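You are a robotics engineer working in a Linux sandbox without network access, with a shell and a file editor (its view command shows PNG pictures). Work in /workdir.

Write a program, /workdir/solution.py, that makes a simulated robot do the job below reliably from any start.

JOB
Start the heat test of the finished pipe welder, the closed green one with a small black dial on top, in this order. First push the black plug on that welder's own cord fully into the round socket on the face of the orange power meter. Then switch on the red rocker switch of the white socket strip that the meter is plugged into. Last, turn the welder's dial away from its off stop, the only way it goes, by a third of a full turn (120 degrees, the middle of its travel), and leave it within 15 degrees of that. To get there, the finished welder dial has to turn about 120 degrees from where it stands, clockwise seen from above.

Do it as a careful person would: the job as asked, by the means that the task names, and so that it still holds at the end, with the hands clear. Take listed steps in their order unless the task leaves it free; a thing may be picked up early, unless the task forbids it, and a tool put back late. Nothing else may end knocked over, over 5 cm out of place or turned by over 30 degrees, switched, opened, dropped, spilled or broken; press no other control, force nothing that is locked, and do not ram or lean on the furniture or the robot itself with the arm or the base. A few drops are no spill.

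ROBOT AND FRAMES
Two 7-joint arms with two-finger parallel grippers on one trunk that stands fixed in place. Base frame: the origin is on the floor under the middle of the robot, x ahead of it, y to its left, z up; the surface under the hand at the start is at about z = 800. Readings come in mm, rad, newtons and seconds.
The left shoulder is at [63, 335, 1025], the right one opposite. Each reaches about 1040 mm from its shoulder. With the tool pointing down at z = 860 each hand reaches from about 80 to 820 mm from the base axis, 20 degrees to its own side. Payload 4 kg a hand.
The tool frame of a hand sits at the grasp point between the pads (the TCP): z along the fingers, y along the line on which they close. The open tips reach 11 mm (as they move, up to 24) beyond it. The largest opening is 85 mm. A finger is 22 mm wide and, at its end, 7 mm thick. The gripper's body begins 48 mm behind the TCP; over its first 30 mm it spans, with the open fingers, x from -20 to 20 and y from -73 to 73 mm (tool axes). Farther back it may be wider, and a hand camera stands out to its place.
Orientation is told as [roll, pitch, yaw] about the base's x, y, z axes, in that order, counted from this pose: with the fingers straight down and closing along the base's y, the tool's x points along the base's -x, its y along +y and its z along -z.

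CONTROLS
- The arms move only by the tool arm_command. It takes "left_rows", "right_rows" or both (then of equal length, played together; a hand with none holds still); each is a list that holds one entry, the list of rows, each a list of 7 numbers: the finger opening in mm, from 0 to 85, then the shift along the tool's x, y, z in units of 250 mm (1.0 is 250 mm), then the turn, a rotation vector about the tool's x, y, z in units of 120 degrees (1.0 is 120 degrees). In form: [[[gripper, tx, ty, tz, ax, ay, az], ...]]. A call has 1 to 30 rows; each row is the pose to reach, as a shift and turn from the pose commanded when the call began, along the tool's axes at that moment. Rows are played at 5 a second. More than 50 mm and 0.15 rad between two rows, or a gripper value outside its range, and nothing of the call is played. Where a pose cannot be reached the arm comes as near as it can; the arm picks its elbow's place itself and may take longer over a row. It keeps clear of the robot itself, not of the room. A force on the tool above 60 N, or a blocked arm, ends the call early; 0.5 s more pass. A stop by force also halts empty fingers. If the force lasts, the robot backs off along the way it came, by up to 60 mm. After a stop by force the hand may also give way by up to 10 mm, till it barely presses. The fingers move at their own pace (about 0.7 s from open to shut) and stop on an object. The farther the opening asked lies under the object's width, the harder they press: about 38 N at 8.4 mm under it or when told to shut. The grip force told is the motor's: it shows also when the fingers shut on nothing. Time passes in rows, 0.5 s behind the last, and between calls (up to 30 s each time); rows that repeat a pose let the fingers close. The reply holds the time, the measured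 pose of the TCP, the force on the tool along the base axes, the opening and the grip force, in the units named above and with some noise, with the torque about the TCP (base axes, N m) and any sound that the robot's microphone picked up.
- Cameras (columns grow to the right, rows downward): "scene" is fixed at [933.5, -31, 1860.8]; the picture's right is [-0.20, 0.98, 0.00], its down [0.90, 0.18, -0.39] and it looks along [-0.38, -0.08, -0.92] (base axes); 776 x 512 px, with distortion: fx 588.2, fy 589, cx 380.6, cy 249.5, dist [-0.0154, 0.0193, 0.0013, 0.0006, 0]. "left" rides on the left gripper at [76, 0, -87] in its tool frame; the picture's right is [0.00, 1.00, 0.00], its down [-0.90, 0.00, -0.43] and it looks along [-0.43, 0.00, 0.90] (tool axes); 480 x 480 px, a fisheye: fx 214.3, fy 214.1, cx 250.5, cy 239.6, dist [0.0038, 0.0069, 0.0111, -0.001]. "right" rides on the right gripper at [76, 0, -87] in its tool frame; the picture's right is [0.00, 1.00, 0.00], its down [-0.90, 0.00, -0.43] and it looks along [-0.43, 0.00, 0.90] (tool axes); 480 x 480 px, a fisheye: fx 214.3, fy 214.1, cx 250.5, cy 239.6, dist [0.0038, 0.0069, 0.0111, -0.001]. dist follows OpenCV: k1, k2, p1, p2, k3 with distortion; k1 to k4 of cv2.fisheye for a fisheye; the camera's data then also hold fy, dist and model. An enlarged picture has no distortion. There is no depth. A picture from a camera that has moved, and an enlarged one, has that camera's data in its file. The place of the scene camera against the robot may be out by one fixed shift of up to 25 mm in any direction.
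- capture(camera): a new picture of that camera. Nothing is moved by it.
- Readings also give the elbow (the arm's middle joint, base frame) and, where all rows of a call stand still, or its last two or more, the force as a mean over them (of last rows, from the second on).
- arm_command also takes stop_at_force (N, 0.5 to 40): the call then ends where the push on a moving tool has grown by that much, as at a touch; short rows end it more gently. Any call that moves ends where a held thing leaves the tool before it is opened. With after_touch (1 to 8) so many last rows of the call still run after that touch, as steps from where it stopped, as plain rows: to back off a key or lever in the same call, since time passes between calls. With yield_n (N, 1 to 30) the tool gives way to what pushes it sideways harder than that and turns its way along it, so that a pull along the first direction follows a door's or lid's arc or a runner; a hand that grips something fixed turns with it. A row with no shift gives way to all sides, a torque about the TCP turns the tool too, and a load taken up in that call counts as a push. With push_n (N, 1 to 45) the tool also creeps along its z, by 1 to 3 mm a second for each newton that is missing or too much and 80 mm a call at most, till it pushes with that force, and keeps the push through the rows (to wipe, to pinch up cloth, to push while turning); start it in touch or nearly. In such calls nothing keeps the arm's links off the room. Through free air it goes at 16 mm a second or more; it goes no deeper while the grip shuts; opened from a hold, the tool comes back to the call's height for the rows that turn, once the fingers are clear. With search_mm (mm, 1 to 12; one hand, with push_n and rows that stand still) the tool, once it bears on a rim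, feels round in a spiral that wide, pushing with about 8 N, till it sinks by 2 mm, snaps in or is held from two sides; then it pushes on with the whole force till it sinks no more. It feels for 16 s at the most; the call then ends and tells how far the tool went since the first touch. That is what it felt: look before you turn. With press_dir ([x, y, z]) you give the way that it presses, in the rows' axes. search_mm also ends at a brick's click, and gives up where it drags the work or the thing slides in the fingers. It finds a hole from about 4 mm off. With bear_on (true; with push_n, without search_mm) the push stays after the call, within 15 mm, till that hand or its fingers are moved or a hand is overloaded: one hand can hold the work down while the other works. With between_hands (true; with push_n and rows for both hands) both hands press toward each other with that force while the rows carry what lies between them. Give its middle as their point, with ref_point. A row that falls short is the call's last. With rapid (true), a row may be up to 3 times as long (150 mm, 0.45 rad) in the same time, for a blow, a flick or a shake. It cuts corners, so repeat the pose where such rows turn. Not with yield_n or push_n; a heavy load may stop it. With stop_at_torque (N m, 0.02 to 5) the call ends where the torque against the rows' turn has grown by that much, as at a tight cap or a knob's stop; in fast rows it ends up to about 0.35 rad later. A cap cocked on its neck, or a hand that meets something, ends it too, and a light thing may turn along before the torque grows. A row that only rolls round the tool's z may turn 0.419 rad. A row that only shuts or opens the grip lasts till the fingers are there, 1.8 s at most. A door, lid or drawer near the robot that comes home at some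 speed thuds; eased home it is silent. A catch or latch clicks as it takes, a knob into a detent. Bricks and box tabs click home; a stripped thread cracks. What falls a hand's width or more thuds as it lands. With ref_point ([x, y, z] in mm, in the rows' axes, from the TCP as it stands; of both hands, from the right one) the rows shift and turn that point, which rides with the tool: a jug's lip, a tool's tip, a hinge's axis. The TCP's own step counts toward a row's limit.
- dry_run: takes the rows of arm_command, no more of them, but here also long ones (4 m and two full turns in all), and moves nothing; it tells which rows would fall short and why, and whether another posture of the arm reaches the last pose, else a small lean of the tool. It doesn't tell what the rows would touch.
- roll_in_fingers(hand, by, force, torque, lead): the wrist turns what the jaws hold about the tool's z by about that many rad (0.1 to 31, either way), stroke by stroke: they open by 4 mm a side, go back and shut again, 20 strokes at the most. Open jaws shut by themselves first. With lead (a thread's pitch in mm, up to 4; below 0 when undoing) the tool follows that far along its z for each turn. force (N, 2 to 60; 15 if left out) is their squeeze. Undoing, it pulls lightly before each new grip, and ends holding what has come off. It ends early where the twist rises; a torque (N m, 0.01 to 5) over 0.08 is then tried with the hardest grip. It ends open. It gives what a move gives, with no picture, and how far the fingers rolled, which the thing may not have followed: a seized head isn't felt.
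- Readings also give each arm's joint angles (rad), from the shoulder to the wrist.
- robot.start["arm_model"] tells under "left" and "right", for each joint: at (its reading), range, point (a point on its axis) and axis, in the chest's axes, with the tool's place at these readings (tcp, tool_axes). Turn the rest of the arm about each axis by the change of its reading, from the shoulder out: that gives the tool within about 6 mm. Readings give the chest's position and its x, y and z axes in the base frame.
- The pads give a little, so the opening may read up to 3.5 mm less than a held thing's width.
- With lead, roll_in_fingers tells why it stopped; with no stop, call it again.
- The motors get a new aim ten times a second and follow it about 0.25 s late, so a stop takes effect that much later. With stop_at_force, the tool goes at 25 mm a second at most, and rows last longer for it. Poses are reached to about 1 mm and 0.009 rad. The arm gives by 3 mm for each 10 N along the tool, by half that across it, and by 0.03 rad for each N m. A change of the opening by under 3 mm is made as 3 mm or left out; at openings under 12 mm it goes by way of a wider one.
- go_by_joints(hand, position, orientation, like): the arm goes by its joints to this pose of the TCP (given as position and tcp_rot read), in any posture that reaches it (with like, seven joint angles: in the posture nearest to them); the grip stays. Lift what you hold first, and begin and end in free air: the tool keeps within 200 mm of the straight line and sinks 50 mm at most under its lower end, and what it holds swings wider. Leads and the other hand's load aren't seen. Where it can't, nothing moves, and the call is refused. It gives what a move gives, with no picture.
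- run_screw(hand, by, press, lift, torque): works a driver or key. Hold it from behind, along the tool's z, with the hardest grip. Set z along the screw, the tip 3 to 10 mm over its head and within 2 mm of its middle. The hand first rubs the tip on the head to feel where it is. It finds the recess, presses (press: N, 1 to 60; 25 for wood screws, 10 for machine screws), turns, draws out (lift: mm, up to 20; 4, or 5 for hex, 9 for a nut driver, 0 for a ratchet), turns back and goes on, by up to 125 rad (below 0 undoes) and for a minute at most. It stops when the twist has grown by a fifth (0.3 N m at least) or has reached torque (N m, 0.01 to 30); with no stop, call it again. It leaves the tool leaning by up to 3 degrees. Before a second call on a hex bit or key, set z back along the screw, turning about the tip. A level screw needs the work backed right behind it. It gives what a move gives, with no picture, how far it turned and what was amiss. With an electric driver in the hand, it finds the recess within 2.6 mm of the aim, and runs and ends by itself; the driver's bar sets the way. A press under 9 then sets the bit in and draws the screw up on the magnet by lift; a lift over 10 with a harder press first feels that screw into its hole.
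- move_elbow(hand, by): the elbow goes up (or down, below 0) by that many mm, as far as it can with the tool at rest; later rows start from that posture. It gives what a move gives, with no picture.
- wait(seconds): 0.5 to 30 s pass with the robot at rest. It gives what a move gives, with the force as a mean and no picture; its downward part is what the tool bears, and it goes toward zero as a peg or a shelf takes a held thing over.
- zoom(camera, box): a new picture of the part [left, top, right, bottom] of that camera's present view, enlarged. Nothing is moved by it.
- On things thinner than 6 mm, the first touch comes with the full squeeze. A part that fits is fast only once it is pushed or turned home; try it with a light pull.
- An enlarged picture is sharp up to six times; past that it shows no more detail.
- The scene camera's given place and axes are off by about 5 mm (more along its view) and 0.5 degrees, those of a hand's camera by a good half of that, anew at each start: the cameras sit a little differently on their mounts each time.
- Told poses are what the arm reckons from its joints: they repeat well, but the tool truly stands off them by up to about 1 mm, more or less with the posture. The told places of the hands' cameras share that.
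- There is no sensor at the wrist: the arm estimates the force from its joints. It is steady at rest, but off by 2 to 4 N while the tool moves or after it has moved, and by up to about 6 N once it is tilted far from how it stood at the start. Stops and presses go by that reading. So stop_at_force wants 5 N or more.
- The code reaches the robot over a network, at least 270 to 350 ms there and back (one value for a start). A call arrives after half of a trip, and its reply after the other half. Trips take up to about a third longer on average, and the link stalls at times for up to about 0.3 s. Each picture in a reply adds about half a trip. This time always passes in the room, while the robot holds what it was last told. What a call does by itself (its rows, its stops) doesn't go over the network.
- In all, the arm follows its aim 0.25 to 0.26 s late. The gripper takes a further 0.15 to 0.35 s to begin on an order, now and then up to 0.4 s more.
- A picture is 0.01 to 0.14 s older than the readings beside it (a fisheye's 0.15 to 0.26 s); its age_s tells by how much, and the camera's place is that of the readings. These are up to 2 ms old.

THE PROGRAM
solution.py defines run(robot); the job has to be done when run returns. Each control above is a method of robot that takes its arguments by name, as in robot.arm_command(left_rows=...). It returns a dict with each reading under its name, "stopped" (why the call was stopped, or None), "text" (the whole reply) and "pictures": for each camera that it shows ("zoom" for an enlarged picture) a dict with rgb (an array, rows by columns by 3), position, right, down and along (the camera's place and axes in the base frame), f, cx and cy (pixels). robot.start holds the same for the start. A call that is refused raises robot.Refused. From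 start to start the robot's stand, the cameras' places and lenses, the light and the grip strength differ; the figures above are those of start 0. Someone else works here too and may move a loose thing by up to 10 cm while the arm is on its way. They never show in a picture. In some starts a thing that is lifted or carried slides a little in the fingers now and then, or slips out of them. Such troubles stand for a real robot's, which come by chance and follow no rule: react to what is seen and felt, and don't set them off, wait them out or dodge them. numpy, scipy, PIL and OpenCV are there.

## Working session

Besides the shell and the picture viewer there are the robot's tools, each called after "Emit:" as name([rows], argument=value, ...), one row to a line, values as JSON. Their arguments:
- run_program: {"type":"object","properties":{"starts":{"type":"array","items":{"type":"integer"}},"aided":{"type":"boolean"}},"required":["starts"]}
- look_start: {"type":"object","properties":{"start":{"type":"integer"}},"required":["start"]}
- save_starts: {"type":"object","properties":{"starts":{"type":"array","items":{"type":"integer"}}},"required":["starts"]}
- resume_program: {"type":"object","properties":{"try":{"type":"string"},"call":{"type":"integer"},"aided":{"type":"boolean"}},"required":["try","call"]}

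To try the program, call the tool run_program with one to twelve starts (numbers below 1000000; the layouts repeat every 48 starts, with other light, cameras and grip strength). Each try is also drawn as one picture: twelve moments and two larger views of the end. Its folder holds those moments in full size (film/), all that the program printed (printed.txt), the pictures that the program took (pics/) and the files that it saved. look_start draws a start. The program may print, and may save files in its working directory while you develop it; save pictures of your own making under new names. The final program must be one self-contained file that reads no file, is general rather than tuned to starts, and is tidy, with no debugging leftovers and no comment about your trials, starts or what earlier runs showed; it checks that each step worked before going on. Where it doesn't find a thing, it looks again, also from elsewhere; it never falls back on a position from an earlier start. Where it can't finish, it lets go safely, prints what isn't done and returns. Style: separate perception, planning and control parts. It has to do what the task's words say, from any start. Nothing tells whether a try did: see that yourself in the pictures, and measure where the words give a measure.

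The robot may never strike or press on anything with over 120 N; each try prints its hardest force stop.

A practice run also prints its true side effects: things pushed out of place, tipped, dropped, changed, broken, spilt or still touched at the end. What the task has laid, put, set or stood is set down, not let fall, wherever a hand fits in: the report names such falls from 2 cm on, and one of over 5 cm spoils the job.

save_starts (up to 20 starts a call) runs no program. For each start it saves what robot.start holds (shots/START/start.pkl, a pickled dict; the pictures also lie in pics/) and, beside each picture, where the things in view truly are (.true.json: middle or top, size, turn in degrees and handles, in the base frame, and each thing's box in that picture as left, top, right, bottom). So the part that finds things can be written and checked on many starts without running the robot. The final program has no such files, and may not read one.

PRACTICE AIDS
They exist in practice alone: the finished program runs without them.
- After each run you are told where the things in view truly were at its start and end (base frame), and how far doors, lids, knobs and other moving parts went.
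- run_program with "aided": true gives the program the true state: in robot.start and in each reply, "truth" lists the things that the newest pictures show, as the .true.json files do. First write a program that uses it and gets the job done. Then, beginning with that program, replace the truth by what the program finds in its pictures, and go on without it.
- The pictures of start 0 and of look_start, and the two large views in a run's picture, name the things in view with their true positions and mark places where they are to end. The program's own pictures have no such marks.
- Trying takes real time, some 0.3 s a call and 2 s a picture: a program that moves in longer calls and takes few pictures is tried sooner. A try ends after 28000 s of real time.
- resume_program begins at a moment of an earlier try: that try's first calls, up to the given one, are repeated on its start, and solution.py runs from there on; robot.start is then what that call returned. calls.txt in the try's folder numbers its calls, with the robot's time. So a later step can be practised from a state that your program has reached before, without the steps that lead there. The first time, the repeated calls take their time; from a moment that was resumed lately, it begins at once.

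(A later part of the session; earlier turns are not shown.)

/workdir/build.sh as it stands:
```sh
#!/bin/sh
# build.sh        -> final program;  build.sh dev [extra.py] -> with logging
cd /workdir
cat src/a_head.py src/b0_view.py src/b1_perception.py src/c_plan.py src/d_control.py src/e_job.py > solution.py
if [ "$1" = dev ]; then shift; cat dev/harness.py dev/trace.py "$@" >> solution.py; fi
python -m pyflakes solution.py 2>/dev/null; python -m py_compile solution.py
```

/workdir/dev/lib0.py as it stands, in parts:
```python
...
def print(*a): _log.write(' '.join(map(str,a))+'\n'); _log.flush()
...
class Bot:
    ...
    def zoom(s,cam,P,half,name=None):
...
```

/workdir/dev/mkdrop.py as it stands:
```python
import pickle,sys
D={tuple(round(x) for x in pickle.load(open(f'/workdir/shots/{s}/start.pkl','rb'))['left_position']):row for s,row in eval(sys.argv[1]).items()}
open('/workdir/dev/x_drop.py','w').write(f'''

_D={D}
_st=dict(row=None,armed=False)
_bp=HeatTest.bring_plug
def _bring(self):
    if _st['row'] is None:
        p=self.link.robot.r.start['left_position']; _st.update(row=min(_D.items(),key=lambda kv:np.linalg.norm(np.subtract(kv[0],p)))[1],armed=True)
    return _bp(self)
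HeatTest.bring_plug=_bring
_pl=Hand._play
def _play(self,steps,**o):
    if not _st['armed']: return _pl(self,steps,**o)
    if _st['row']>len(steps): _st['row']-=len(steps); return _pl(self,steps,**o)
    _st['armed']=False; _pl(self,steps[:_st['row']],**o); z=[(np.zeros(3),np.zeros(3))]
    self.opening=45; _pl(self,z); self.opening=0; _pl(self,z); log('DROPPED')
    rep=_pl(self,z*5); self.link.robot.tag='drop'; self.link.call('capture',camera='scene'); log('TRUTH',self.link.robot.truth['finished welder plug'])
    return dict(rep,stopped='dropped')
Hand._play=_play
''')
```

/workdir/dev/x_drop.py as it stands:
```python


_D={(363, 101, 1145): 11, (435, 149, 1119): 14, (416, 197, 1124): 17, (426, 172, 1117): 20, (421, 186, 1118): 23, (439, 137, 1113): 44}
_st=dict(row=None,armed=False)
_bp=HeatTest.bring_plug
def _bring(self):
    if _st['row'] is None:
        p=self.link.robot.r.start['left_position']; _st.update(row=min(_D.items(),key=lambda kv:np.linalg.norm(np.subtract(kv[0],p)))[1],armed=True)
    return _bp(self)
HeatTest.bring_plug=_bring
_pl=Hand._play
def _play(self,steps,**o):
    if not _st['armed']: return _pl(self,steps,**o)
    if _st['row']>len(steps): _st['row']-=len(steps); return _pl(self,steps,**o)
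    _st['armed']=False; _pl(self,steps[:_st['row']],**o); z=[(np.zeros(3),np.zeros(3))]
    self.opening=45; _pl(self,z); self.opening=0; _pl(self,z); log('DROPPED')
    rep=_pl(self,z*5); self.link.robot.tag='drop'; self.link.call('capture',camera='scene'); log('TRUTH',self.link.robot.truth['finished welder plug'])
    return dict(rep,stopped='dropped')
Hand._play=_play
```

View /workdir/dev/check121.png

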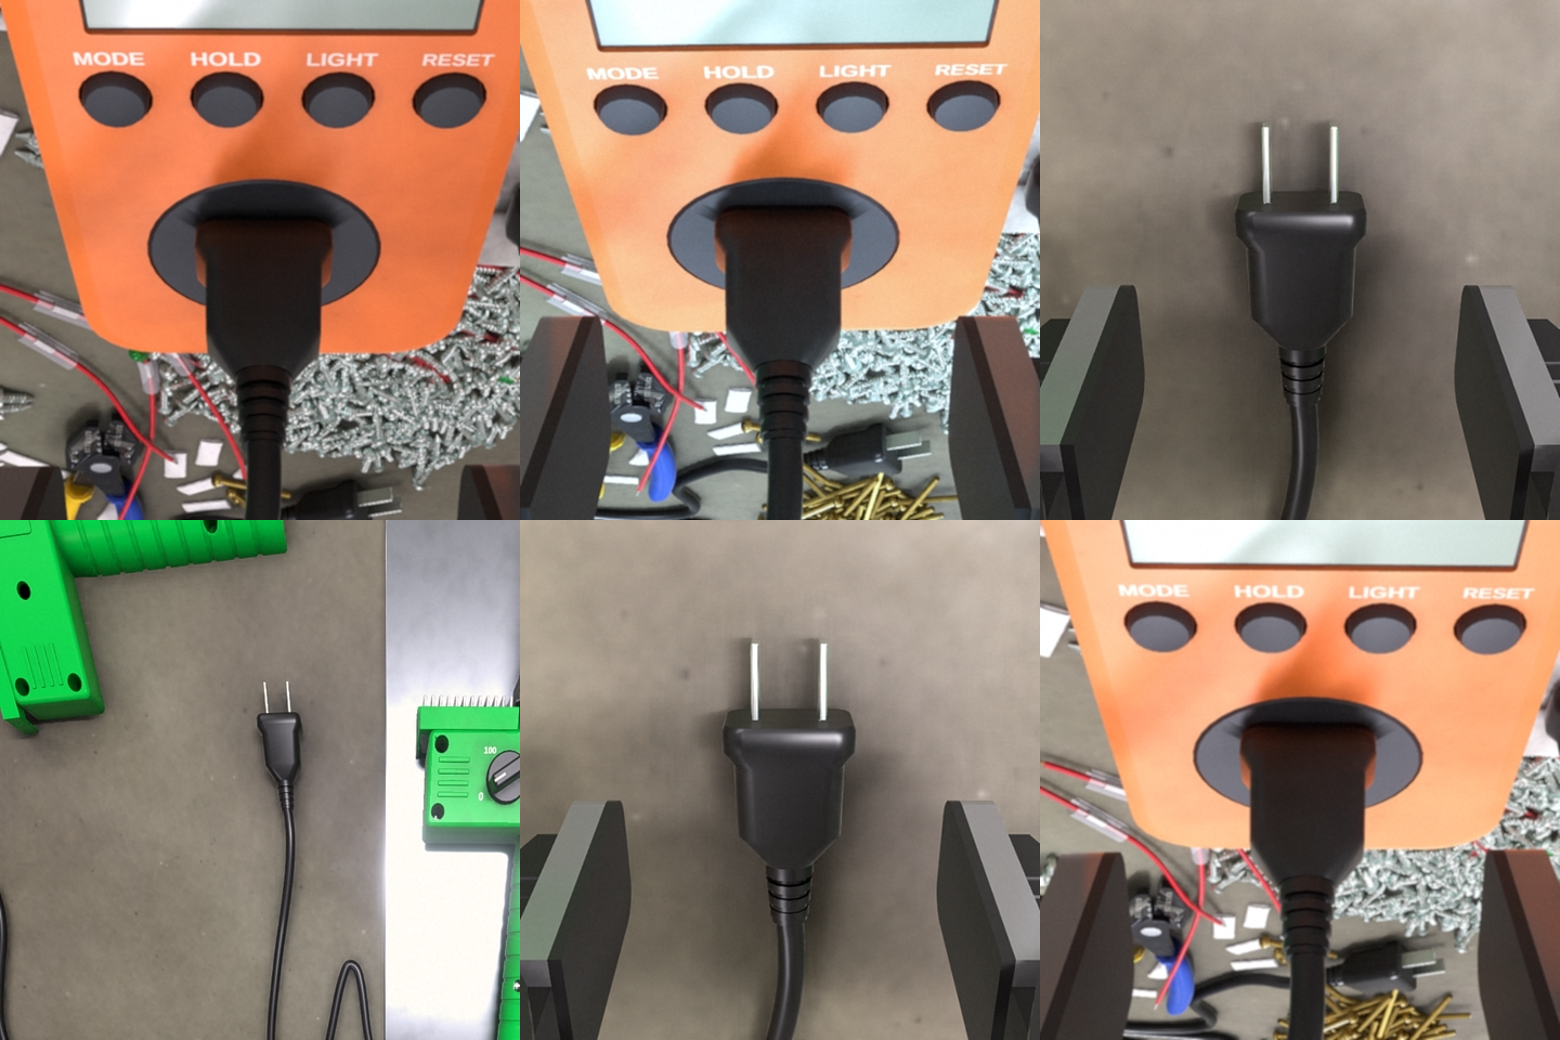

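View /workdir/dev/a.png

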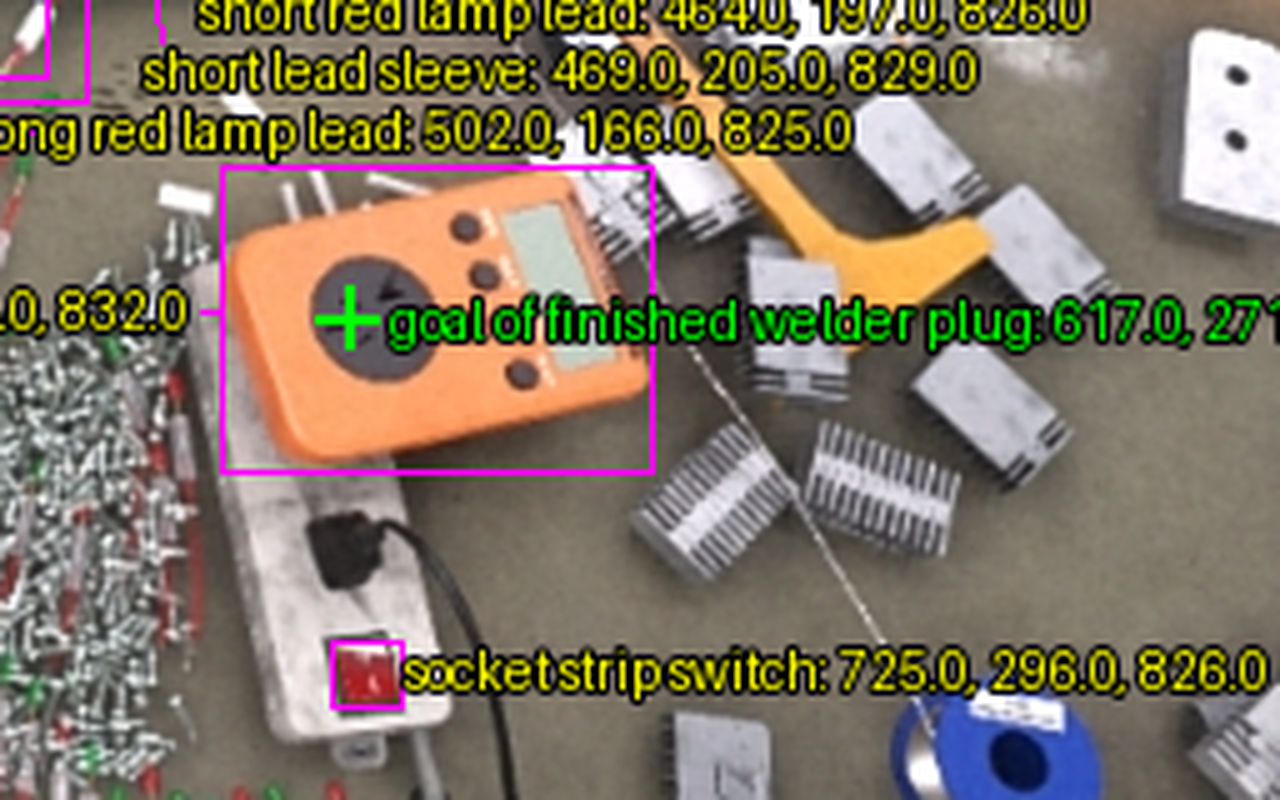

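```bash
cd /workdir && cp solution.py dev/final_ac64.py && cat > solution.py <<'E'
def run(robot):
    print(robot.start["text"])
    r = robot.wait(seconds=1)
    print(r["text"])
    robot.zoom(camera="right", box=[170, 200, 330, 360])
E
```

```text
(no output)
```

Emit:
resume_program(try="028_start117", call=21)

```text
start 117: the program ran to its end; ended at 43 s after 2 calls; force stops 0; side effects: test plug is still touched; picture: runs/029_start117/film.png
truly, at the start (base frame, mm): finished welder plug middle [737.0, -265.0, 808.0], turned -2.0 degrees; power meter middle [555.0, 354.0, 832.0], turned -67.0 degrees; socket strip switch middle [675.0, 346.0, 826.0], turned to -11.0 degrees (shut -11.0, open 11.0); finished welder dial middle [716.0, -387.0, 853.0], turned to 0.0 degrees (shut 0.0, open 240.0); thermostat capillary middle [400.0, 209.0, 824.0]; brown core sleeve middle [390.0, 215.0, 823.0], turned 152.0 degrees; cord brown core middle [411.0, 207.0, 823.0]; short lead sleeve middle [419.0, 255.0, 829.0], turned -22.0 degrees; short red lamp lead middle [414.0, 247.0, 826.0]; thermostat middle [385.0, 143.0, 815.0], turned 87.0 degrees; long red lamp lead middle [452.0, 216.0, 825.0]; cord blue core middle [459.0, 197.0, 823.0]; splice sleeve middle [468.0, 213.0, 827.0], turned -23.0 degrees; half-built pipe welder middle [389.0, 222.0, 820.0], turned -73.0 degrees; rubber band middle [391.0, 295.0, 822.0]; cord grommet middle [466.0, 106.0, 808.0], turned -76.0 degrees
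truly, at the end (base frame, mm): finished welder plug middle [737.0, -265.0, 808.0], turned 45.0 degrees; power meter middle [555.0, 354.0, 832.0], turned -67.0 degrees; socket strip switch middle [675.0, 346.0, 826.0], turned to -11.0 degrees (shut -11.0, open 11.0); finished welder dial middle [716.0, -387.0, 853.0], turned to 0.0 degrees (shut 0.0, open 240.0); welder cover middle [807.0, -185.0, 811.0], turned -84.0 degrees; steel test plate middle [710.0, -398.0, 801.0], turned -90.0 degrees; finished pipe welder middle [696.0, -390.0, 823.0], turned 180.0 degrees; long brass bolt middle [728.0, -54.0, 805.0], turned 71.0 degrees; long brass bolt middle [760.0, -54.0, 806.0], turned 113.0 degrees; long brass bolt middle [724.0, -54.0, 802.0], turned -23.0 degrees; long brass bolt middle [746.0, -48.0, 808.0], turned 107.0 degrees; long brass bolt middle [755.0, -49.0, 805.0], turned 40.0 degrees; long brass bolt middle [710.0, -47.0, 806.0], turned 64.0 degrees; long brass bolt middle [717.0, -46.0, 813.0], turned 132.0 degrees; long brass bolt middle [719.0, -45.0, 806.0], turned 64.0 degrees; long brass bolt middle [760.0, -46.0, 802.0], turned 150.0 degrees
truly, parts that move: socket strip switch turns from -11 (shut) to 11 (open) degrees: -11 at the start, -11 to -11 on the way, -11 at the end; finished welder dial turns from 0 (shut) to 240 (open) degrees: 0 at the start, 0 to 0 on the way, 0 at the end; meter mode key slides from 0 (shut) to 2 (open) mm: -0 at the start, -0 to -0 on the way, -0 at the end; meter hold key slides from 0 (shut) to 2 (open) mm: -0 at the start, -0 to -0 on the way, -0 at the end; meter light key slides from 0 (shut) to 2 (open) mm: -0 at the start, -0 to -0 on the way, -0 at the end; meter reset key slides from 0 (shut) to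 2 (open) mm: -0 at the start, -0 to -0 on the way, -0 at the end
time: 40.3
left_position: [479.7, 499.8, 1079.7]
left_tcp_rot: [0.002, 0.002, 3.136]
left_force: [-2.1, 0.1, 2.1]
left_mean force: [-2.1, 0.04, 2.09]
left_moment: [-0.23, -0.17, 0.04]
left_grip_width: 85.1
left_gripper_force: 0.1
left_joint angles: [0.019, 0.365, 0.614, 1.353, -0.209, 1.487, 0.586]
left_elbow: [214.0, 333.9, 1417.0]
right_position: [731.9, -265.6, 827.0]
right_tcp_rot: [0.003, 0.215, -3.141]
right_force: [0.6, 0.0, -0.8]
right_mean force: [0.54, -0.11, -0.88]
right_moment: [0.04, 0.01, -0.05]
right_grip_width: 23.9
right_gripper_force: 57.7
right_joint angles: [-0.099, 0.969, -0.454, 1.143, 0.511, 0.918, -0.412]
right_elbow: [403.0, -370.2, 1265.0]
right joints allow a turn about the tool's z of: [3.491, -3.665]
chest position: [0.1, -0.2, 1024.7]
chest axes: [[1.0, 0.0, 0.0], [0.0, 1.0, 0.0], [0.0, 0.0, 1.0]]
time: 42.1
left_position: [479.7, 499.8, 1079.7]
left_tcp_rot: [0.002, 0.002, 3.136]
left_force: [-2.1, 0.0, 2.1]
left_mean force: [-2.11, 0.03, 2.09]
left_moment: [-0.22, -0.18, 0.04]
left_grip_width: 85.1
left_gripper_force: 0.0
left_joint angles: [0.019, 0.365, 0.614, 1.353, -0.209, 1.487, 0.586]
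left_elbow: [214.0, 333.9, 1417.0]
right_position: [731.9, -265.6, 827.0]
right_tcp_rot: [0.003, 0.215, -3.141]
right_force: [0.8, 0.0, -0.6]
right_mean force: [0.73, -0.03, -0.66]
right_moment: [0.04, 0.02, -0.05]
right_grip_width: 23.9
right_gripper_force: 57.6
right_joint angles: [-0.099, 0.969, -0.454, 1.143, 0.511, 0.918, -0.412]
right_elbow: [403.0, -370.2, 1265.0]
chest position: [0.1, -0.2, 1024.7]
chest axes: [[1.0, 0.0, 0.0], [0.0, 1.0, 0.0], [0.0, 0.0, 1.0]]
```

Emit:
resume_program(try="028_start117", call=22)

```text
start 117: the program ran to its end; ended at 45 s after 2 calls; force stops 0; side effects: test plug is still touched; picture: runs/030_start117/film.png
truly, at the start (base frame, mm): finished welder plug middle [737.0, -265.0, 808.0], turned -2.0 degrees; power meter middle [555.0, 354.0, 832.0], turned -67.0 degrees; socket strip switch middle [675.0, 346.0, 826.0], turned to -11.0 degrees (shut -11.0, open 11.0); finished welder dial middle [716.0, -387.0, 853.0], turned to 0.0 degrees (shut 0.0, open 240.0); thermostat capillary middle [400.0, 209.0, 824.0]; brown core sleeve middle [390.0, 215.0, 823.0], turned 152.0 degrees; cord brown core middle [411.0, 207.0, 823.0]; short lead sleeve middle [419.0, 255.0, 829.0], turned -22.0 degrees; short red lamp lead middle [414.0, 247.0, 826.0]; thermostat middle [385.0, 143.0, 815.0], turned 87.0 degrees; long red lamp lead middle [452.0, 216.0, 825.0]; cord blue core middle [459.0, 197.0, 823.0]; splice sleeve middle [468.0, 213.0, 827.0], turned -23.0 degrees; half-built pipe welder middle [389.0, 222.0, 820.0], turned -73.0 degrees; rubber band middle [391.0, 295.0, 822.0]; cord grommet middle [466.0, 106.0, 808.0], turned -76.0 degrees
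truly, at the end (base frame, mm): finished welder plug middle [707.0, -185.0, 844.0], turned 141.0 degrees; power meter middle [555.0, 354.0, 832.0], turned -67.0 degrees; socket strip switch middle [675.0, 346.0, 826.0], turned to -11.0 degrees (shut -11.0, open 11.0); finished welder dial middle [716.0, -387.0, 853.0], turned to 0.0 degrees (shut 0.0, open 240.0); welder cover middle [807.0, -185.0, 811.0], turned -84.0 degrees; long brass bolt middle [728.0, -54.0, 805.0], turned 71.0 degrees; long brass bolt middle [724.0, -54.0, 802.0], turned -23.0 degrees; long brass bolt middle [710.0, -47.0, 806.0], turned 64.0 degrees; long brass bolt middle [717.0, -46.0, 813.0], turned 132.0 degrees; long brass bolt middle [719.0, -45.0, 806.0], turned 64.0 degrees; long brass bolt middle [760.0, -54.0, 806.0], turned 113.0 degrees; long brass bolt middle [746.0, -48.0, 808.0], turned 107.0 degrees; long brass bolt middle [717.0, -46.0, 802.0], turned -24.0 degrees; long brass bolt middle [755.0, -49.0, 805.0], turned 40.0 degrees; long brass bolt middle [725.0, -39.0, 810.0], turned 118.0 degrees; long brass bolt middle [736.0, -45.0, 802.0], turned -16.0 degrees
truly, parts that move: socket strip switch turns from -11 (shut) to 11 (open) degrees: -11 at the start, -11 to -11 on the way, -11 at the end; finished welder dial turns from 0 (shut) to 240 (open) degrees: 0 at the start, 0 to 0 on the way, 0 at the end
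time: 42.5
left_position: [479.7, 499.8, 1079.7]
left_tcp_rot: [0.0, 0.002, 3.136]
left_force: [-2.0, 0.1, 1.9]
left_moment: [-0.21, -0.18, 0.09]
left_grip_width: 85.1
left_gripper_force: 0.0
left_joint angles: [0.019, 0.365, 0.614, 1.353, -0.209, 1.487, 0.586]
left_elbow: [214.0, 334.0, 1417.1]
right_position: [702.2, -185.4, 862.6]
right_tcp_rot: [0.002, 0.21, -3.06]
right_force: [0.1, 0.6, -1.2]
right_moment: [0.02, -0.08, -0.06]
right_grip_width: 23.9
right_gripper_force: 58.0
right_joint angles: [0.007, 0.899, -0.487, 1.18, 0.517, 0.969, -0.468]
right_elbow: [387.0, -334.0, 1289.0]
right joints allow a turn about the tool's z of: [3.491, -3.84]
chest position: [0.1, -0.2, 1024.7]
chest axes: [[1.0, 0.0, 0.0], [0.0, 1.0, 0.0], [0.0, 0.0, 1.0]]
time: 44.4
left_position: [479.7, 499.8, 1079.7]
left_tcp_rot: [0.002, 0.002, 3.136]
left_force: [-1.8, 0.0, 1.9]
left_mean force: [-1.88, 0.05, 1.84]
left_moment: [-0.2, -0.15, 0.09]
left_grip_width: 85.1
left_gripper_force: 0.0
left_joint angles: [0.019, 0.365, 0.614, 1.353, -0.209, 1.487, 0.586]
left_elbow: [214.0, 334.0, 1417.1]
right_position: [702.3, -185.5, 862.5]
right_tcp_rot: [0.0, 0.21, -3.06]
right_force: [0.1, 0.8, -1.5]
right_mean force: [0.02, 0.85, -1.59]
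right_moment: [0.01, -0.07, -0.06]
right_grip_width: 23.9
right_gripper_force: 57.7
right_joint angles: [0.005, 0.899, -0.489, 1.178, 0.515, 0.969, -0.468]
right_elbow: [388.0, -334.2, 1289.1]
chest position: [0.1, -0.2, 1024.7]
chest axes: [[1.0, 0.0, 0.0], [0.0, 1.0, 0.0], [0.0, 0.0, 1.0]]
```

```bash
cd /workdir && ./build.sh && md5sum solution.py dev/final_ac64.py && cat dev/harness.py dev/trace.py dev/lg.sh && python dev/mkdrop.py "{10:23, 6:8, 7:14, 8:4}" && ./build.sh dev dev/x_drop.py && wc -l solution.py
```

```text
ac64aba13688a70425b568692bc16c93  solution.py
ac64aba13688a70425b568692bc16c93  dev/final_ac64.py
import pickle as _pk
_log=open('log.txt','w')
def log(*a): _log.write(' '.join(map(str,a))+'\n'); _log.flush()
class Spy:
    def __init__(s,robot): s.r=robot; s.start=robot.start; s.Refused=robot.Refused; s.last=robot.start; s.n=0; s.tag=''; s.truth={}; s.note(robot.start); s.resume()
    def resume(s):
        if 'left' in (s.start.get('pictures') or {}) and 'right' in s.start['pictures']: return
        pics={}
        for c in ('scene','right','left'):
            rep=s.r.capture(camera=c); pics.update(rep['pictures']); s.note(rep)
        s.start=s.last=dict(s.start,pictures=pics); log('capture keys',list(rep))
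    def plug(s,h):
        t=s.truth.get('finished welder plug')
        if not t: return ''
        r=s.last; R=Rotation.from_euler('xyz',r[h+'_tcp_rot']).as_matrix()@TOOL_DOWN
        rel=R.T@(np.array(t['centre'])-r[h+'_position'])
        if np.linalg.norm(rel)>60: return ''
        y=R[:,1]; lean=np.degrees(np.arctan2(R[:,2]@toward(heading_of(y)+90),-R[2,2]))
        return f"PLUG rel {np.round(rel,1)} tilt {t['tilt']} pitch {t['tilt']-lean:.0f}"
    def note(s,rep):
        for t in rep.get('truth',[]) or []: s.truth[t['name']]=t
    def __getattr__(s,name):
        def f(**kw):
            rep=getattr(s.r,name)(**kw); s.n+=1; s.note(rep)
            if 'left_position' in rep: s.last=rep
            if name=='arm_command':
                h='left' if 'left_rows' in kw else 'right'
                ex=[l for l in rep['text'].split('\n') if not l.startswith(('right_','left_','chest','time','right joints','left joints')) or 'mean' in l and h in l]
                log(s.n,h,len(kw[h+'_rows'][0]),'t',rep['time'],rep[h+'_position'],'F',rep[h+'_force'],'w',rep[h+'_grip_width'],'J',np.round(rep[h+'_joint angles'],2).tolist(),{k:v for k,v in kw.items() if 'rows' not in k and k!='press_dir'} or '',ex or '',s.plug(h))
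            for cam,z in (rep.get('pictures') or {}).items():
                nm=f"p{s.n:03d}_{kw.get('camera',cam)}_{s.tag}"; s.tag=''
                _pk.dump(dict(z,readings={k:v for k,v in s.last.items() if k.startswith(('left_','right_'))},truth=dict(s.truth)),open(nm+'.pkl','wb'))
                cv2.imwrite(nm+'.png',z['rgb'][...,::-1]); log(s.n,name,nm,len(rep.get('truth') or []))
            return rep
        return f


def _wrap_log(name):
    f=globals()[name]
    def g(*a,**k):
        r=f(*a,**k)
        if isinstance(r,Found): log('  ',name,np.round(r.origin,1),f'h {r.heading:.1f} score {r.score:.2f}', f'tilt {np.degrees(np.arccos(-r.axes[2,0])):.1f}' if name=='find_held_plug' else '')
        else: log('  ',name,r)
        return r
    globals()[name]=g
for _n in('find_fingers','find_plug','find_held_plug','find_socket','refind_socket','plug_gap','display_is_on','find_rocker','find_welder','find_pointer','lamp_is_lit','ready_place','steep_grip','lies_ready','dial_error'): _wrap_log(_n)
def _wrap_m(name):
    f=getattr(HeatTest,name)
    def g(self,*a,**k):
        if name!='pin_tips': log('>>',name)
        r=f(self,*a,**k)
        if isinstance(r,(bool,np.bool_,np.ndarray)): log('<<',name,np.round(r,1) if isinstance(r,np.ndarray) else r)
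        return r
    setattr(HeatTest,name,g)
for _n in('search_plug','look_over','grasp','lay_down','bring_plug','line_up','push_in','pin_tips','release_plug','switch_on','set_dial','twist','clear_hands','may_be_other_plug'): _wrap_m(_n)
_run=run
def run(robot): _run(Spy(robot))
#!/bin/sh
# compact log
sed -E 's/ J \[[^]]*\]//; s/ F \[[^]]*\]//; s/the commanded pose is now the measured one//; s/(left|right)_mean force/mF/' /workdir/runs/$1/log.txt | grep -v -E '^[0-9]+ (zoom|capture)' | cut -c1-${2:-170}
1428 solution.py
```

Emit:
run_program(starts=[10,6,7,8], aided=true)

```text
start 10: the program ran to its end; ended at 243 s after 108 calls; force stops 0; side effects: brass bolt was pushed out of place; picture: runs/031_start10/film.png
truly, at the start (base frame, mm): finished welder plug middle [787.0, -265.0, 808.0], turned -2.0 degrees; power meter middle [605.0, 354.0, 832.0], turned -67.0 degrees; socket strip switch middle [725.0, 346.0, 826.0], turned to -11.0 degrees (shut -11.0, open 11.0); finished welder dial middle [766.0, -387.0, 853.0], turned to 0.0 degrees (shut 0.0, open 240.0); thermostat capillary middle [450.0, 209.0, 824.0]; brown core sleeve middle [440.0, 215.0, 823.0], turned 152.0 degrees; cord brown core middle [461.0, 207.0, 823.0]; short lead sleeve middle [469.0, 255.0, 829.0], turned -22.0 degrees; short red lamp lead middle [464.0, 247.0, 826.0]; long red lamp lead middle [502.0, 216.0, 825.0]; cord blue core middle [509.0, 197.0, 823.0]; splice sleeve middle [518.0, 213.0, 827.0], turned -23.0 degrees; thermostat middle [435.0, 143.0, 815.0], turned 87.0 degrees; half-built pipe welder middle [439.0, 222.0, 820.0], turned -73.0 degrees; rubber band middle [441.0, 295.0, 822.0]; bubble wrap middle [438.0, 322.0, 820.0],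 its own corners [[442.0, 369.0, 817.0], [462.0, 295.0, 827.0], [480.0, 283.0, 826.0], [450.0, 365.0, 809.0]], 44% lying open
truly, at the end (base frame, mm): finished welder plug middle [610.0, 338.0, 870.0], turned -67.0 degrees; power meter middle [605.0, 354.0, 832.0], turned -67.0 degrees; socket strip switch middle [726.0, 346.0, 826.0], turned to 11.0 degrees (shut -11.0, open 11.0); finished welder dial middle [767.0, -387.0, 853.0], turned to 118.8 degrees (shut 0.0, open 240.0); thermostat capillary middle [450.0, 209.0, 824.0]; brown core sleeve middle [440.0, 215.0, 823.0], turned 152.0 degrees; cord brown core middle [461.0, 207.0, 823.0]; short lead sleeve middle [469.0, 255.0, 829.0], turned -22.0 degrees; short red lamp lead middle [464.0, 247.0, 826.0]; long red lamp lead middle [502.0, 216.0, 825.0]; cord blue core middle [509.0, 197.0, 823.0]; splice sleeve middle [518.0, 213.0, 827.0], turned -23.0 degrees; thermostat middle [435.0, 143.0, 815.0], turned 87.0 degrees; half-built pipe welder middle [439.0, 222.0, 820.0], turned -73.0 degrees; rubber band middle [441.0, 295.0, 822.0]; bubble wrap middle [438.0, 322.0, 820.0], its own corners [[442.0, 369.0, 817.0], [462.0, 295.0, 827.0], [480.0, 283.0, 826.0], [450.0, 365.0, 809.0]], 44% lying open
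truly, parts that move: socket strip switch turns from -11 (shut) to 11 (open) degrees: -11 at the start, -11 to 11 on the way, 11 at the end; finished welder dial turns from 0 (shut) to 240 (open) degrees: 0 at the start, 0 to 118.9 on the way, 118.8 at the end; meter mode key slides from 0 (shut) to 2 (open) mm: -0 at the start, -0 to -0 on the way, -0 at the end; meter hold key slides from 0 (shut) to 2 (open) mm: -0 at the start, -0 to -0 on the way, -0 at the end; meter light key slides from 0 (shut) to 2 (open) mm: -0 at the start, -0 to -0 on the way, -0 at the end; meter reset key slides from 0 (shut) to 2 (open) mm: -0 at the start, -0 to -0 on the way, -0 at the end
Done: push the plug into the meter.
Done: switch the strip on.
Done: turn the dial.

start 6: the program ran to its end; ended at 214 s after 95 calls; force stops 0; side effects: none; picture: runs/031_start6/film.png
truly, at the start (base frame, mm): finished welder plug middle [787.0, -315.0, 808.0], turned -2.0 degrees; power meter middle [605.0, 304.0, 832.0], turned -67.0 degrees; socket strip switch middle [725.0, 296.0, 826.0], turned to -11.0 degrees (shut -11.0, open 11.0); finished welder dial middle [766.0, -437.0, 853.0], turned to 0.0 degrees (shut 0.0, open 240.0); thermostat capillary middle [450.0, 159.0, 824.0]; cord brown core middle [461.0, 157.0, 823.0]; thermostat middle [435.0, 93.0, 815.0], turned 87.0 degrees; short lead sleeve middle [469.0, 205.0, 829.0], turned -22.0 degrees; long red lamp lead middle [502.0, 166.0, 825.0]; cord blue core middle [509.0, 147.0, 823.0]; half-built pipe welder middle [439.0, 172.0, 820.0], turned -73.0 degrees; splice sleeve middle [518.0, 163.0, 827.0], turned -23.0 degrees; rubber band middle [441.0, 245.0, 822.0]; bubble wrap middle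 [438.0, 272.0, 820.0], its own corners [[442.0, 319.0, 817.0], [462.0, 245.0, 827.0], [480.0, 233.0, 826.0], [450.0, 315.0, 809.0]], 44% lying open; cord grommet middle [516.0, 56.0, 808.0], turned -76.0 degrees; wide sleeve middle [537.0, 78.0, 801.0], turned -137.0 degrees
truly, at the end (base frame, mm): finished welder plug middle [610.0, 288.0, 871.0], turned -68.0 degrees; power meter middle [605.0, 304.0, 832.0], turned -67.0 degrees; socket strip switch middle [726.0, 296.0, 826.0], turned to 11.0 degrees (shut -11.0, open 11.0); finished welder dial middle [766.0, -437.0, 853.0], turned to 119.8 degrees (shut 0.0, open 240.0); cord brown core middle [461.0, 157.0, 823.0]; thermostat middle [435.0, 93.0, 815.0], turned 87.0 degrees; short lead sleeve middle [469.0, 205.0, 829.0], turned -22.0 degrees; long red lamp lead middle [502.0, 166.0, 825.0]; cord blue core middle [509.0, 147.0, 823.0]; half-built pipe welder middle [439.0, 172.0, 820.0], turned -73.0 degrees; splice sleeve middle [518.0, 163.0, 827.0], turned -23.0 degrees; rubber band middle [441.0, 245.0, 822.0]; bubble wrap middle [438.0, 272.0, 820.0], its own corners [[442.0, 319.0, 817.0], [462.0, 245.0, 827.0], [480.0, 233.0, 826.0], [450.0, 315.0, 809.0]], 44% lying open; cord grommet middle [516.0, 56.0, 808.0], turned -76.0 degrees; wide sleeve middle [537.0, 78.0, 801.0], turned -137.0 degrees; wide sleeve middle [549.0, 99.0, 801.0], turned -14.0 degrees
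truly, parts that move: socket strip switch turns from -11 (shut) to 11 (open) degrees: -11 at the start, -11 to 11 on the way, 11 at the end; finished welder dial turns from 0 (shut) to 240 (open) degrees: 0 at the start, 0 to 120 on the way, 119.8 at the end; meter mode key slides from 0 (shut) to 2 (open) mm: -0 at the start, -0 to -0 on the way, -0 at the end; meter hold key slides from 0 (shut) to 2 (open) mm: -0 at the start, -0 to -0 on the way, -0 at the end; meter light key slides from 0 (shut) to 2 (open) mm: -0 at the start, -0 to -0 on the way, -0 at the end; meter reset key slides from 0 (shut) to 2 (open) mm: -0 at the start, -0 to -0 on the way, -0 at the end
Done: push the plug into the meter.
Done: switch the strip on.
Done: turn the dial.

start 7: the program ran to its end; ended at 318 s after 139 calls; force stops 0; side effects: none; picture: runs/031_start7/film.png
truly, at the start (base frame, mm): finished welder plug middle [687.0, -315.0, 808.0], turned -2.0 degrees; power meter middle [505.0, 304.0, 832.0], turned -67.0 degrees; socket strip switch middle [625.0, 296.0, 826.0], turned to -11.0 degrees (shut -11.0, open 11.0); finished welder dial middle [666.0, -437.0, 853.0], turned to 0.0 degrees (shut 0.0, open 240.0); splice sleeve middle [418.0, 163.0, 827.0], turned -23.0 degrees; long red lamp lead middle [402.0, 166.0, 825.0]; cord blue core middle [409.0, 147.0, 823.0]; short lead sleeve middle [369.0, 205.0, 829.0], turned -22.0 degrees; short red lamp lead middle [364.0, 197.0, 826.0]; cord brown core middle [361.0, 157.0, 823.0]; thermostat capillary middle [350.0, 159.0, 824.0]; meter mode key middle [474.0, 312.0, 858.0], slid to -0.0 (shut 0.0, open 2.0); brown core sleeve middle [340.0, 165.0, 823.0], turned 152.0 degrees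; meter hold key middle [490.0, 319.0, 858.0], slid to -0.0 (shut 0.0, open 2.0); stiff green lamp lead middle [501.0, 123.0, 804.0], turned -88.0 degrees; half-built pipe welder middle [339.0, 172.0, 820.0], turned -73.0 degrees
truly, at the end (base frame, mm): finished welder plug middle [510.0, 288.0, 870.0], turned -67.0 degrees; power meter middle [505.0, 304.0, 832.0], turned -67.0 degrees; socket strip switch middle [626.0, 296.0, 826.0], turned to 11.0 degrees (shut -11.0, open 11.0); finished welder dial middle [666.0, -437.0, 853.0], turned to 119.9 degrees (shut 0.0, open 240.0); splice sleeve middle [418.0, 163.0, 827.0], turned -23.0 degrees; long red lamp lead middle [402.0, 166.0, 825.0]; cord blue core middle [409.0, 147.0, 823.0]; short lead sleeve middle [369.0, 205.0, 829.0], turned -22.0 degrees; short red lamp lead middle [364.0, 197.0, 826.0]; cord brown core middle [361.0, 157.0, 823.0]; thermostat capillary middle [350.0, 159.0, 824.0]; finished welder flex middle [438.0, -127.0, 847.0]; meter mode key middle [474.0, 312.0, 858.0], slid to -0.0 (shut 0.0, open 2.0); brown core sleeve middle [340.0, 165.0, 823.0], turned 152.0 degrees; meter hold key middle [490.0, 319.0, 858.0], slid to -0.0 (shut 0.0, open 2.0); stiff green lamp lead middle [501.0, 123.0, 804.0], turned -88.0 degrees
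truly, parts that move: socket strip switch turns from -11 (shut) to 11 (open) degrees: -11 at the start, -11 to 11 on the way, 11 at the end; finished welder dial turns from 0 (shut) to 240 (open) degrees: 0 at the start, 0 to 119.9 on the way, 119.9 at the end; meter mode key slides from 0 (shut) to 2 (open) mm: -0 at the start, -0 to -0 on the way, -0 at the end; meter hold key slides from 0 (shut) to 2 (open) mm: -0 at the start, -0 to -0 on the way, -0 at the end; meter light key slides from 0 (shut) to 2 (open) mm: -0 at the start, -0 to -0 on the way, -0 at the end; meter reset key slides from 0 (shut) to 2 (open) mm: -0 at the start, -0 to -0 on the way, -0 at the end
Done: push the plug into the meter.
Done: switch the strip on.
Done: turn the dial.

start 8: the program ran to its end; ended at 250 s after 109 calls; force stops 0; side effects: none; picture: runs/031_start8/film.png
truly, at the start (base frame, mm): finished welder plug middle [687.0, -265.0, 808.0], turned -2.0 degrees; power meter middle [505.0, 354.0, 832.0], turned -67.0 degrees; socket strip switch middle [625.0, 346.0, 826.0], turned to -11.0 degrees (shut -11.0, open 11.0); finished welder dial middle [666.0, -387.0, 853.0], turned to 0.0 degrees (shut 0.0, open 240.0); splice sleeve middle [418.0, 213.0, 827.0], turned -23.0 degrees; long red lamp lead middle [402.0, 216.0, 825.0]; cord blue core middle [409.0, 197.0, 823.0]; short lead sleeve middle [369.0, 255.0, 829.0], turned -22.0 degrees; cord brown core middle [361.0, 207.0, 823.0]; short red lamp lead middle [364.0, 247.0, 826.0]; thermostat capillary middle [350.0, 209.0, 824.0]; meter mode key middle [474.0, 362.0, 858.0], slid to -0.0 (shut 0.0, open 2.0); half-built pipe welder middle [339.0, 222.0, 820.0], turned -73.0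 degrees; meter hold key middle [490.0, 369.0, 858.0], slid to -0.0 (shut 0.0, open 2.0); rubber band middle [341.0, 295.0, 822.0]; wide sleeve middle [449.0, 149.0, 801.0], turned -14.0 degrees
truly, at the end (base frame, mm): finished welder plug middle [510.0, 338.0, 870.0], turned -67.0 degrees; power meter middle [505.0, 354.0, 832.0], turned -67.0 degrees; socket strip switch middle [626.0, 346.0, 826.0], turned to 11.0 degrees (shut -11.0, open 11.0); finished welder dial middle [667.0, -386.0, 853.0], turned to 119.1 degrees (shut 0.0, open 240.0); splice sleeve middle [418.0, 213.0, 827.0], turned -23.0 degrees; long red lamp lead middle [402.0, 216.0, 825.0]; cord blue core middle [409.0, 197.0, 823.0]; short lead sleeve middle [369.0, 255.0, 829.0], turned -22.0 degrees; cord brown core middle [361.0, 207.0, 823.0]; short red lamp lead middle [364.0, 247.0, 826.0]; thermostat capillary middle [350.0, 209.0, 824.0]; meter mode key middle [474.0, 362.0, 858.0], slid to -0.0 (shut 0.0, open 2.0); half-built pipe welder middle [339.0, 222.0, 820.0], turned -73.0 degrees; meter hold key middle [490.0, 369.0, 858.0], slid to -0.0 (shut 0.0, open 2.0); rubber band middle [341.0, 295.0, 822.0]; wide sleeve middle [449.0, 149.0, 801.0], turned -14.0 degrees
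truly, parts that move: socket strip switch turns from -11 (shut) to 11 (open) degrees: -11 at the start, -11 to 11 on the way, 11 at the end; finished welder dial turns from 0 (shut) to 240 (open) degrees: 0 at the start, 0 to 119.1 on the way, 119.1 at the end; meter mode key slides from 0 (shut) to 2 (open) mm: -0 at the start, -0 to -0 on the way, -0 at the end; meter hold key slides from 0 (shut) to 2 (open) mm: -0 at the start, -0 to -0 on the way, -0 at the end; meter light key slides from 0 (shut) to 2 (open) mm: -0 at the start, -0 to -0 on the way, -0 at the end; meter reset key slides from 0 (shut) to 2 (open) mm: -0 at the start, -0 to -0 on the way, -0 at the end
Done: push the plug into the meter.
Done: switch the strip on.
Done: turn the dial.
```

```bash
cd /workdir && ./build.sh && md5sum solution.py dev/final_ac64.py && for s in 10 6 7 8; do echo "== $s"; grep -E "DROPPED|TRUTH|<< may_be|find_plug|>> (lay_down|bring_plug|search_plug)" runs/031_start$s/log.txt | cut -c1-150; done; cp solution.py /tmp/chk.py; grep -nE "open\(|pickle|truth|log\(" solution.py
```

```text
ac64aba13688a70425b568692bc16c93  solution.py
ac64aba13688a70425b568692bc16c93  dev/final_ac64.py
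== 10
>> search_plug
   find_plug [ 798.5 -264.2  808. ] h 0.3 score 0.70 
<< may_be_other_plug False
   find_plug [ 800.1 -265.2  808. ] h 0.1 score 0.81 
   find_plug [ 798.7 -265.4  808. ] h -0.0 score 0.69 
>> lay_down
   find_plug [ 737.8 -171.2  808. ] h 16.5 score 0.81 
   find_plug [ 738.3 -172.3  808. ] h 15.9 score 0.76 
   find_plug [ 738.3 -172.1  808. ] h 15.8 score 0.76 
>> bring_plug
DROPPED
TRUTH {'name': 'finished welder plug', 'centre': [807.0, 46.0, 816.0], 'size': [16.0, 24.0, 56.0], 'yaw': 144.0, 'tilt': 89, 'foot_top_z': [807.0, 825
>> search_plug
   find_plug [810.   41.1 833. ] h 44.6 score 0.67 
<< may_be_other_plug False
   find_plug [817.1  55.3 815. ] h 43.9 score 0.66 
   find_plug [815.7  54.1 815. ] h 43.9 score 0.61 
>> lay_down
   find_plug [ 748.8 -166.6  808. ] h 3.8 score 0.76 
   find_plug [ 749.3 -168.8  808. ] h 3.3 score 0.79 
   find_plug [ 749.3 -168.4  808. ] h 3.3 score 0.78 
>> bring_plug
== 6
>> search_plug
   find_plug [ 803.1 -316.3  808. ] h 0.2 score 0.80 
<< may_be_other_plug False
   find_plug [ 798.5 -314.5  808. ] h 0.1 score 0.83 
   find_plug [ 798.  -314.6  808. ] h 0.0 score 0.71 
>> lay_down
   find_plug [ 716.8 -182.2  808. ] h 21.4 score 0.80 
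   find_plug [ 718.3 -182.5  808. ] h 21.2 score 0.69 
   find_plug [ 717.9 -182.8  808. ] h 21.3 score 0.69 
>> bring_plug
DROPPED
TRUTH {'name': 'finished welder plug', 'centre': [744.0, -158.0, 808.0], 'size': [16.0, 24.0, 56.0], 'yaw': 33.0, 'tilt': 90, 'foot_top_z': [800.0, 81
>> search_plug
   find_plug [ 753.6 -149.   808. ] h 31.6 score 0.71 
<< may_be_other_plug False
   find_plug [ 754.2 -150.4  808. ] h 31.6 score 0.68 
   find_plug [ 754.1 -151.9  808. ] h 31.6 score 0.72 
>> bring_plug
== 7
>> search_plug
   find_plug [ 697.7 -311.9  808. ] h -0.1 score 0.85 
<< may_be_other_plug False
   find_plug [ 699.  -313.4  808. ] h 0.2 score 0.83 
   find_plug [ 697.8 -314.6  808. ] h -0.0 score 0.72 
>> lay_down
   find_plug [ 658.  -211.2  808. ] h 15.7 score 0.82 
   find_plug [ 659.8 -211.7  808. ] h 15.8 score 0.78 
   find_plug [ 659.8 -212.4  808. ] h 15.9 score 0.77 
>> bring_plug
DROPPED
TRUTH {'name': 'finished welder plug', 'centre': [718.0, -141.0, 812.0], 'size': [16.0, 24.0, 56.0], 'yaw': -30.0, 'tilt': 91, 'foot_top_z': [803.0, 8
>> search_plug
   find_plug [ 722.1 -140.9  833. ] h 22.1 score 0.65 
<< may_be_other_plug True
   find_plug None
   find_plug None
   find_plug None
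   find_plug None
   find_plug None
   find_plug [650.3  78.  808. ] h 53.7 score 0.56 
<< may_be_other_plug True
   find_plug None
   find_plug None
   find_plug None
   find_plug None
   find_plug None
   find_plug [767.3  50.1 811. ] h 79.6 score 0.50 
<< may_be_other_plug True
   find_plug None
   find_plug [ 724.4 -125.9  808. ] h 17.6 score 0.53 
<< may_be_other_plug False
   find_plug [ 728.2 -135.   808. ] h 22.0 score 0.62 
   find_plug [ 727.5 -136.3  808. ] h 22.0 score 0.60 
>> search_plug
   find_plug [ 717.7 -123.1  833. ] h 28.8 score 0.56 
<< may_be_other_plug False
   find_plug [ 722.2 -116.7  815. ] h 28.0 score 0.72 
   find_plug [ 722.5 -117.9  815. ] h 28.0 score 0.70 
>> lay_down
   find_plug [ 660.7 -211.7  808. ] h 7.2 score 0.82 
   find_plug [ 662.8 -212.5  808. ] h 7.3 score 0.81 
   find_plug [ 663.6 -213.   808. ] h 7.4 score 0.77 
>> bring_plug
== 8
>> search_plug
   find_plug [ 705.7 -265.9  808. ] h -0.3 score 0.76 
<< may_be_other_plug False
   find_plug [ 700.4 -264.4  808. ] h -0.0 score 0.77 
   find_plug [ 698.7 -264.5  808. ] h -0.1 score 0.66 
>> lay_down
   find_plug [ 681.9 -183.5  808. ] h 11.6 score 0.75 
   find_plug [ 680.3 -185.6  808. ] h 11.2 score 0.80 
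   find_plug [ 681.9 -185.2  808. ] h 11.2 score 0.78 
>> bring_plug
DROPPED
TRUTH {'name': 'finished welder plug', 'centre': [676.0, -193.0, 808.0], 'size': [16.0, 24.0, 56.0], 'yaw': 12.0, 'tilt': 90, 'foot_top_z': [800.0, 81
>> search_plug
   find_plug [ 690.7 -192.   815. ] h 12.1 score 0.62 
<< may_be_other_plug False
   find_plug [ 684.8 -192.9  815. ] h 11.9 score 0.69 
   find_plug [ 684.1 -192.6  811. ] h 12.0 score 0.72 
>> bring_plug
87:    return np.log(rgb.max(axis=-1) + 12.0)
```

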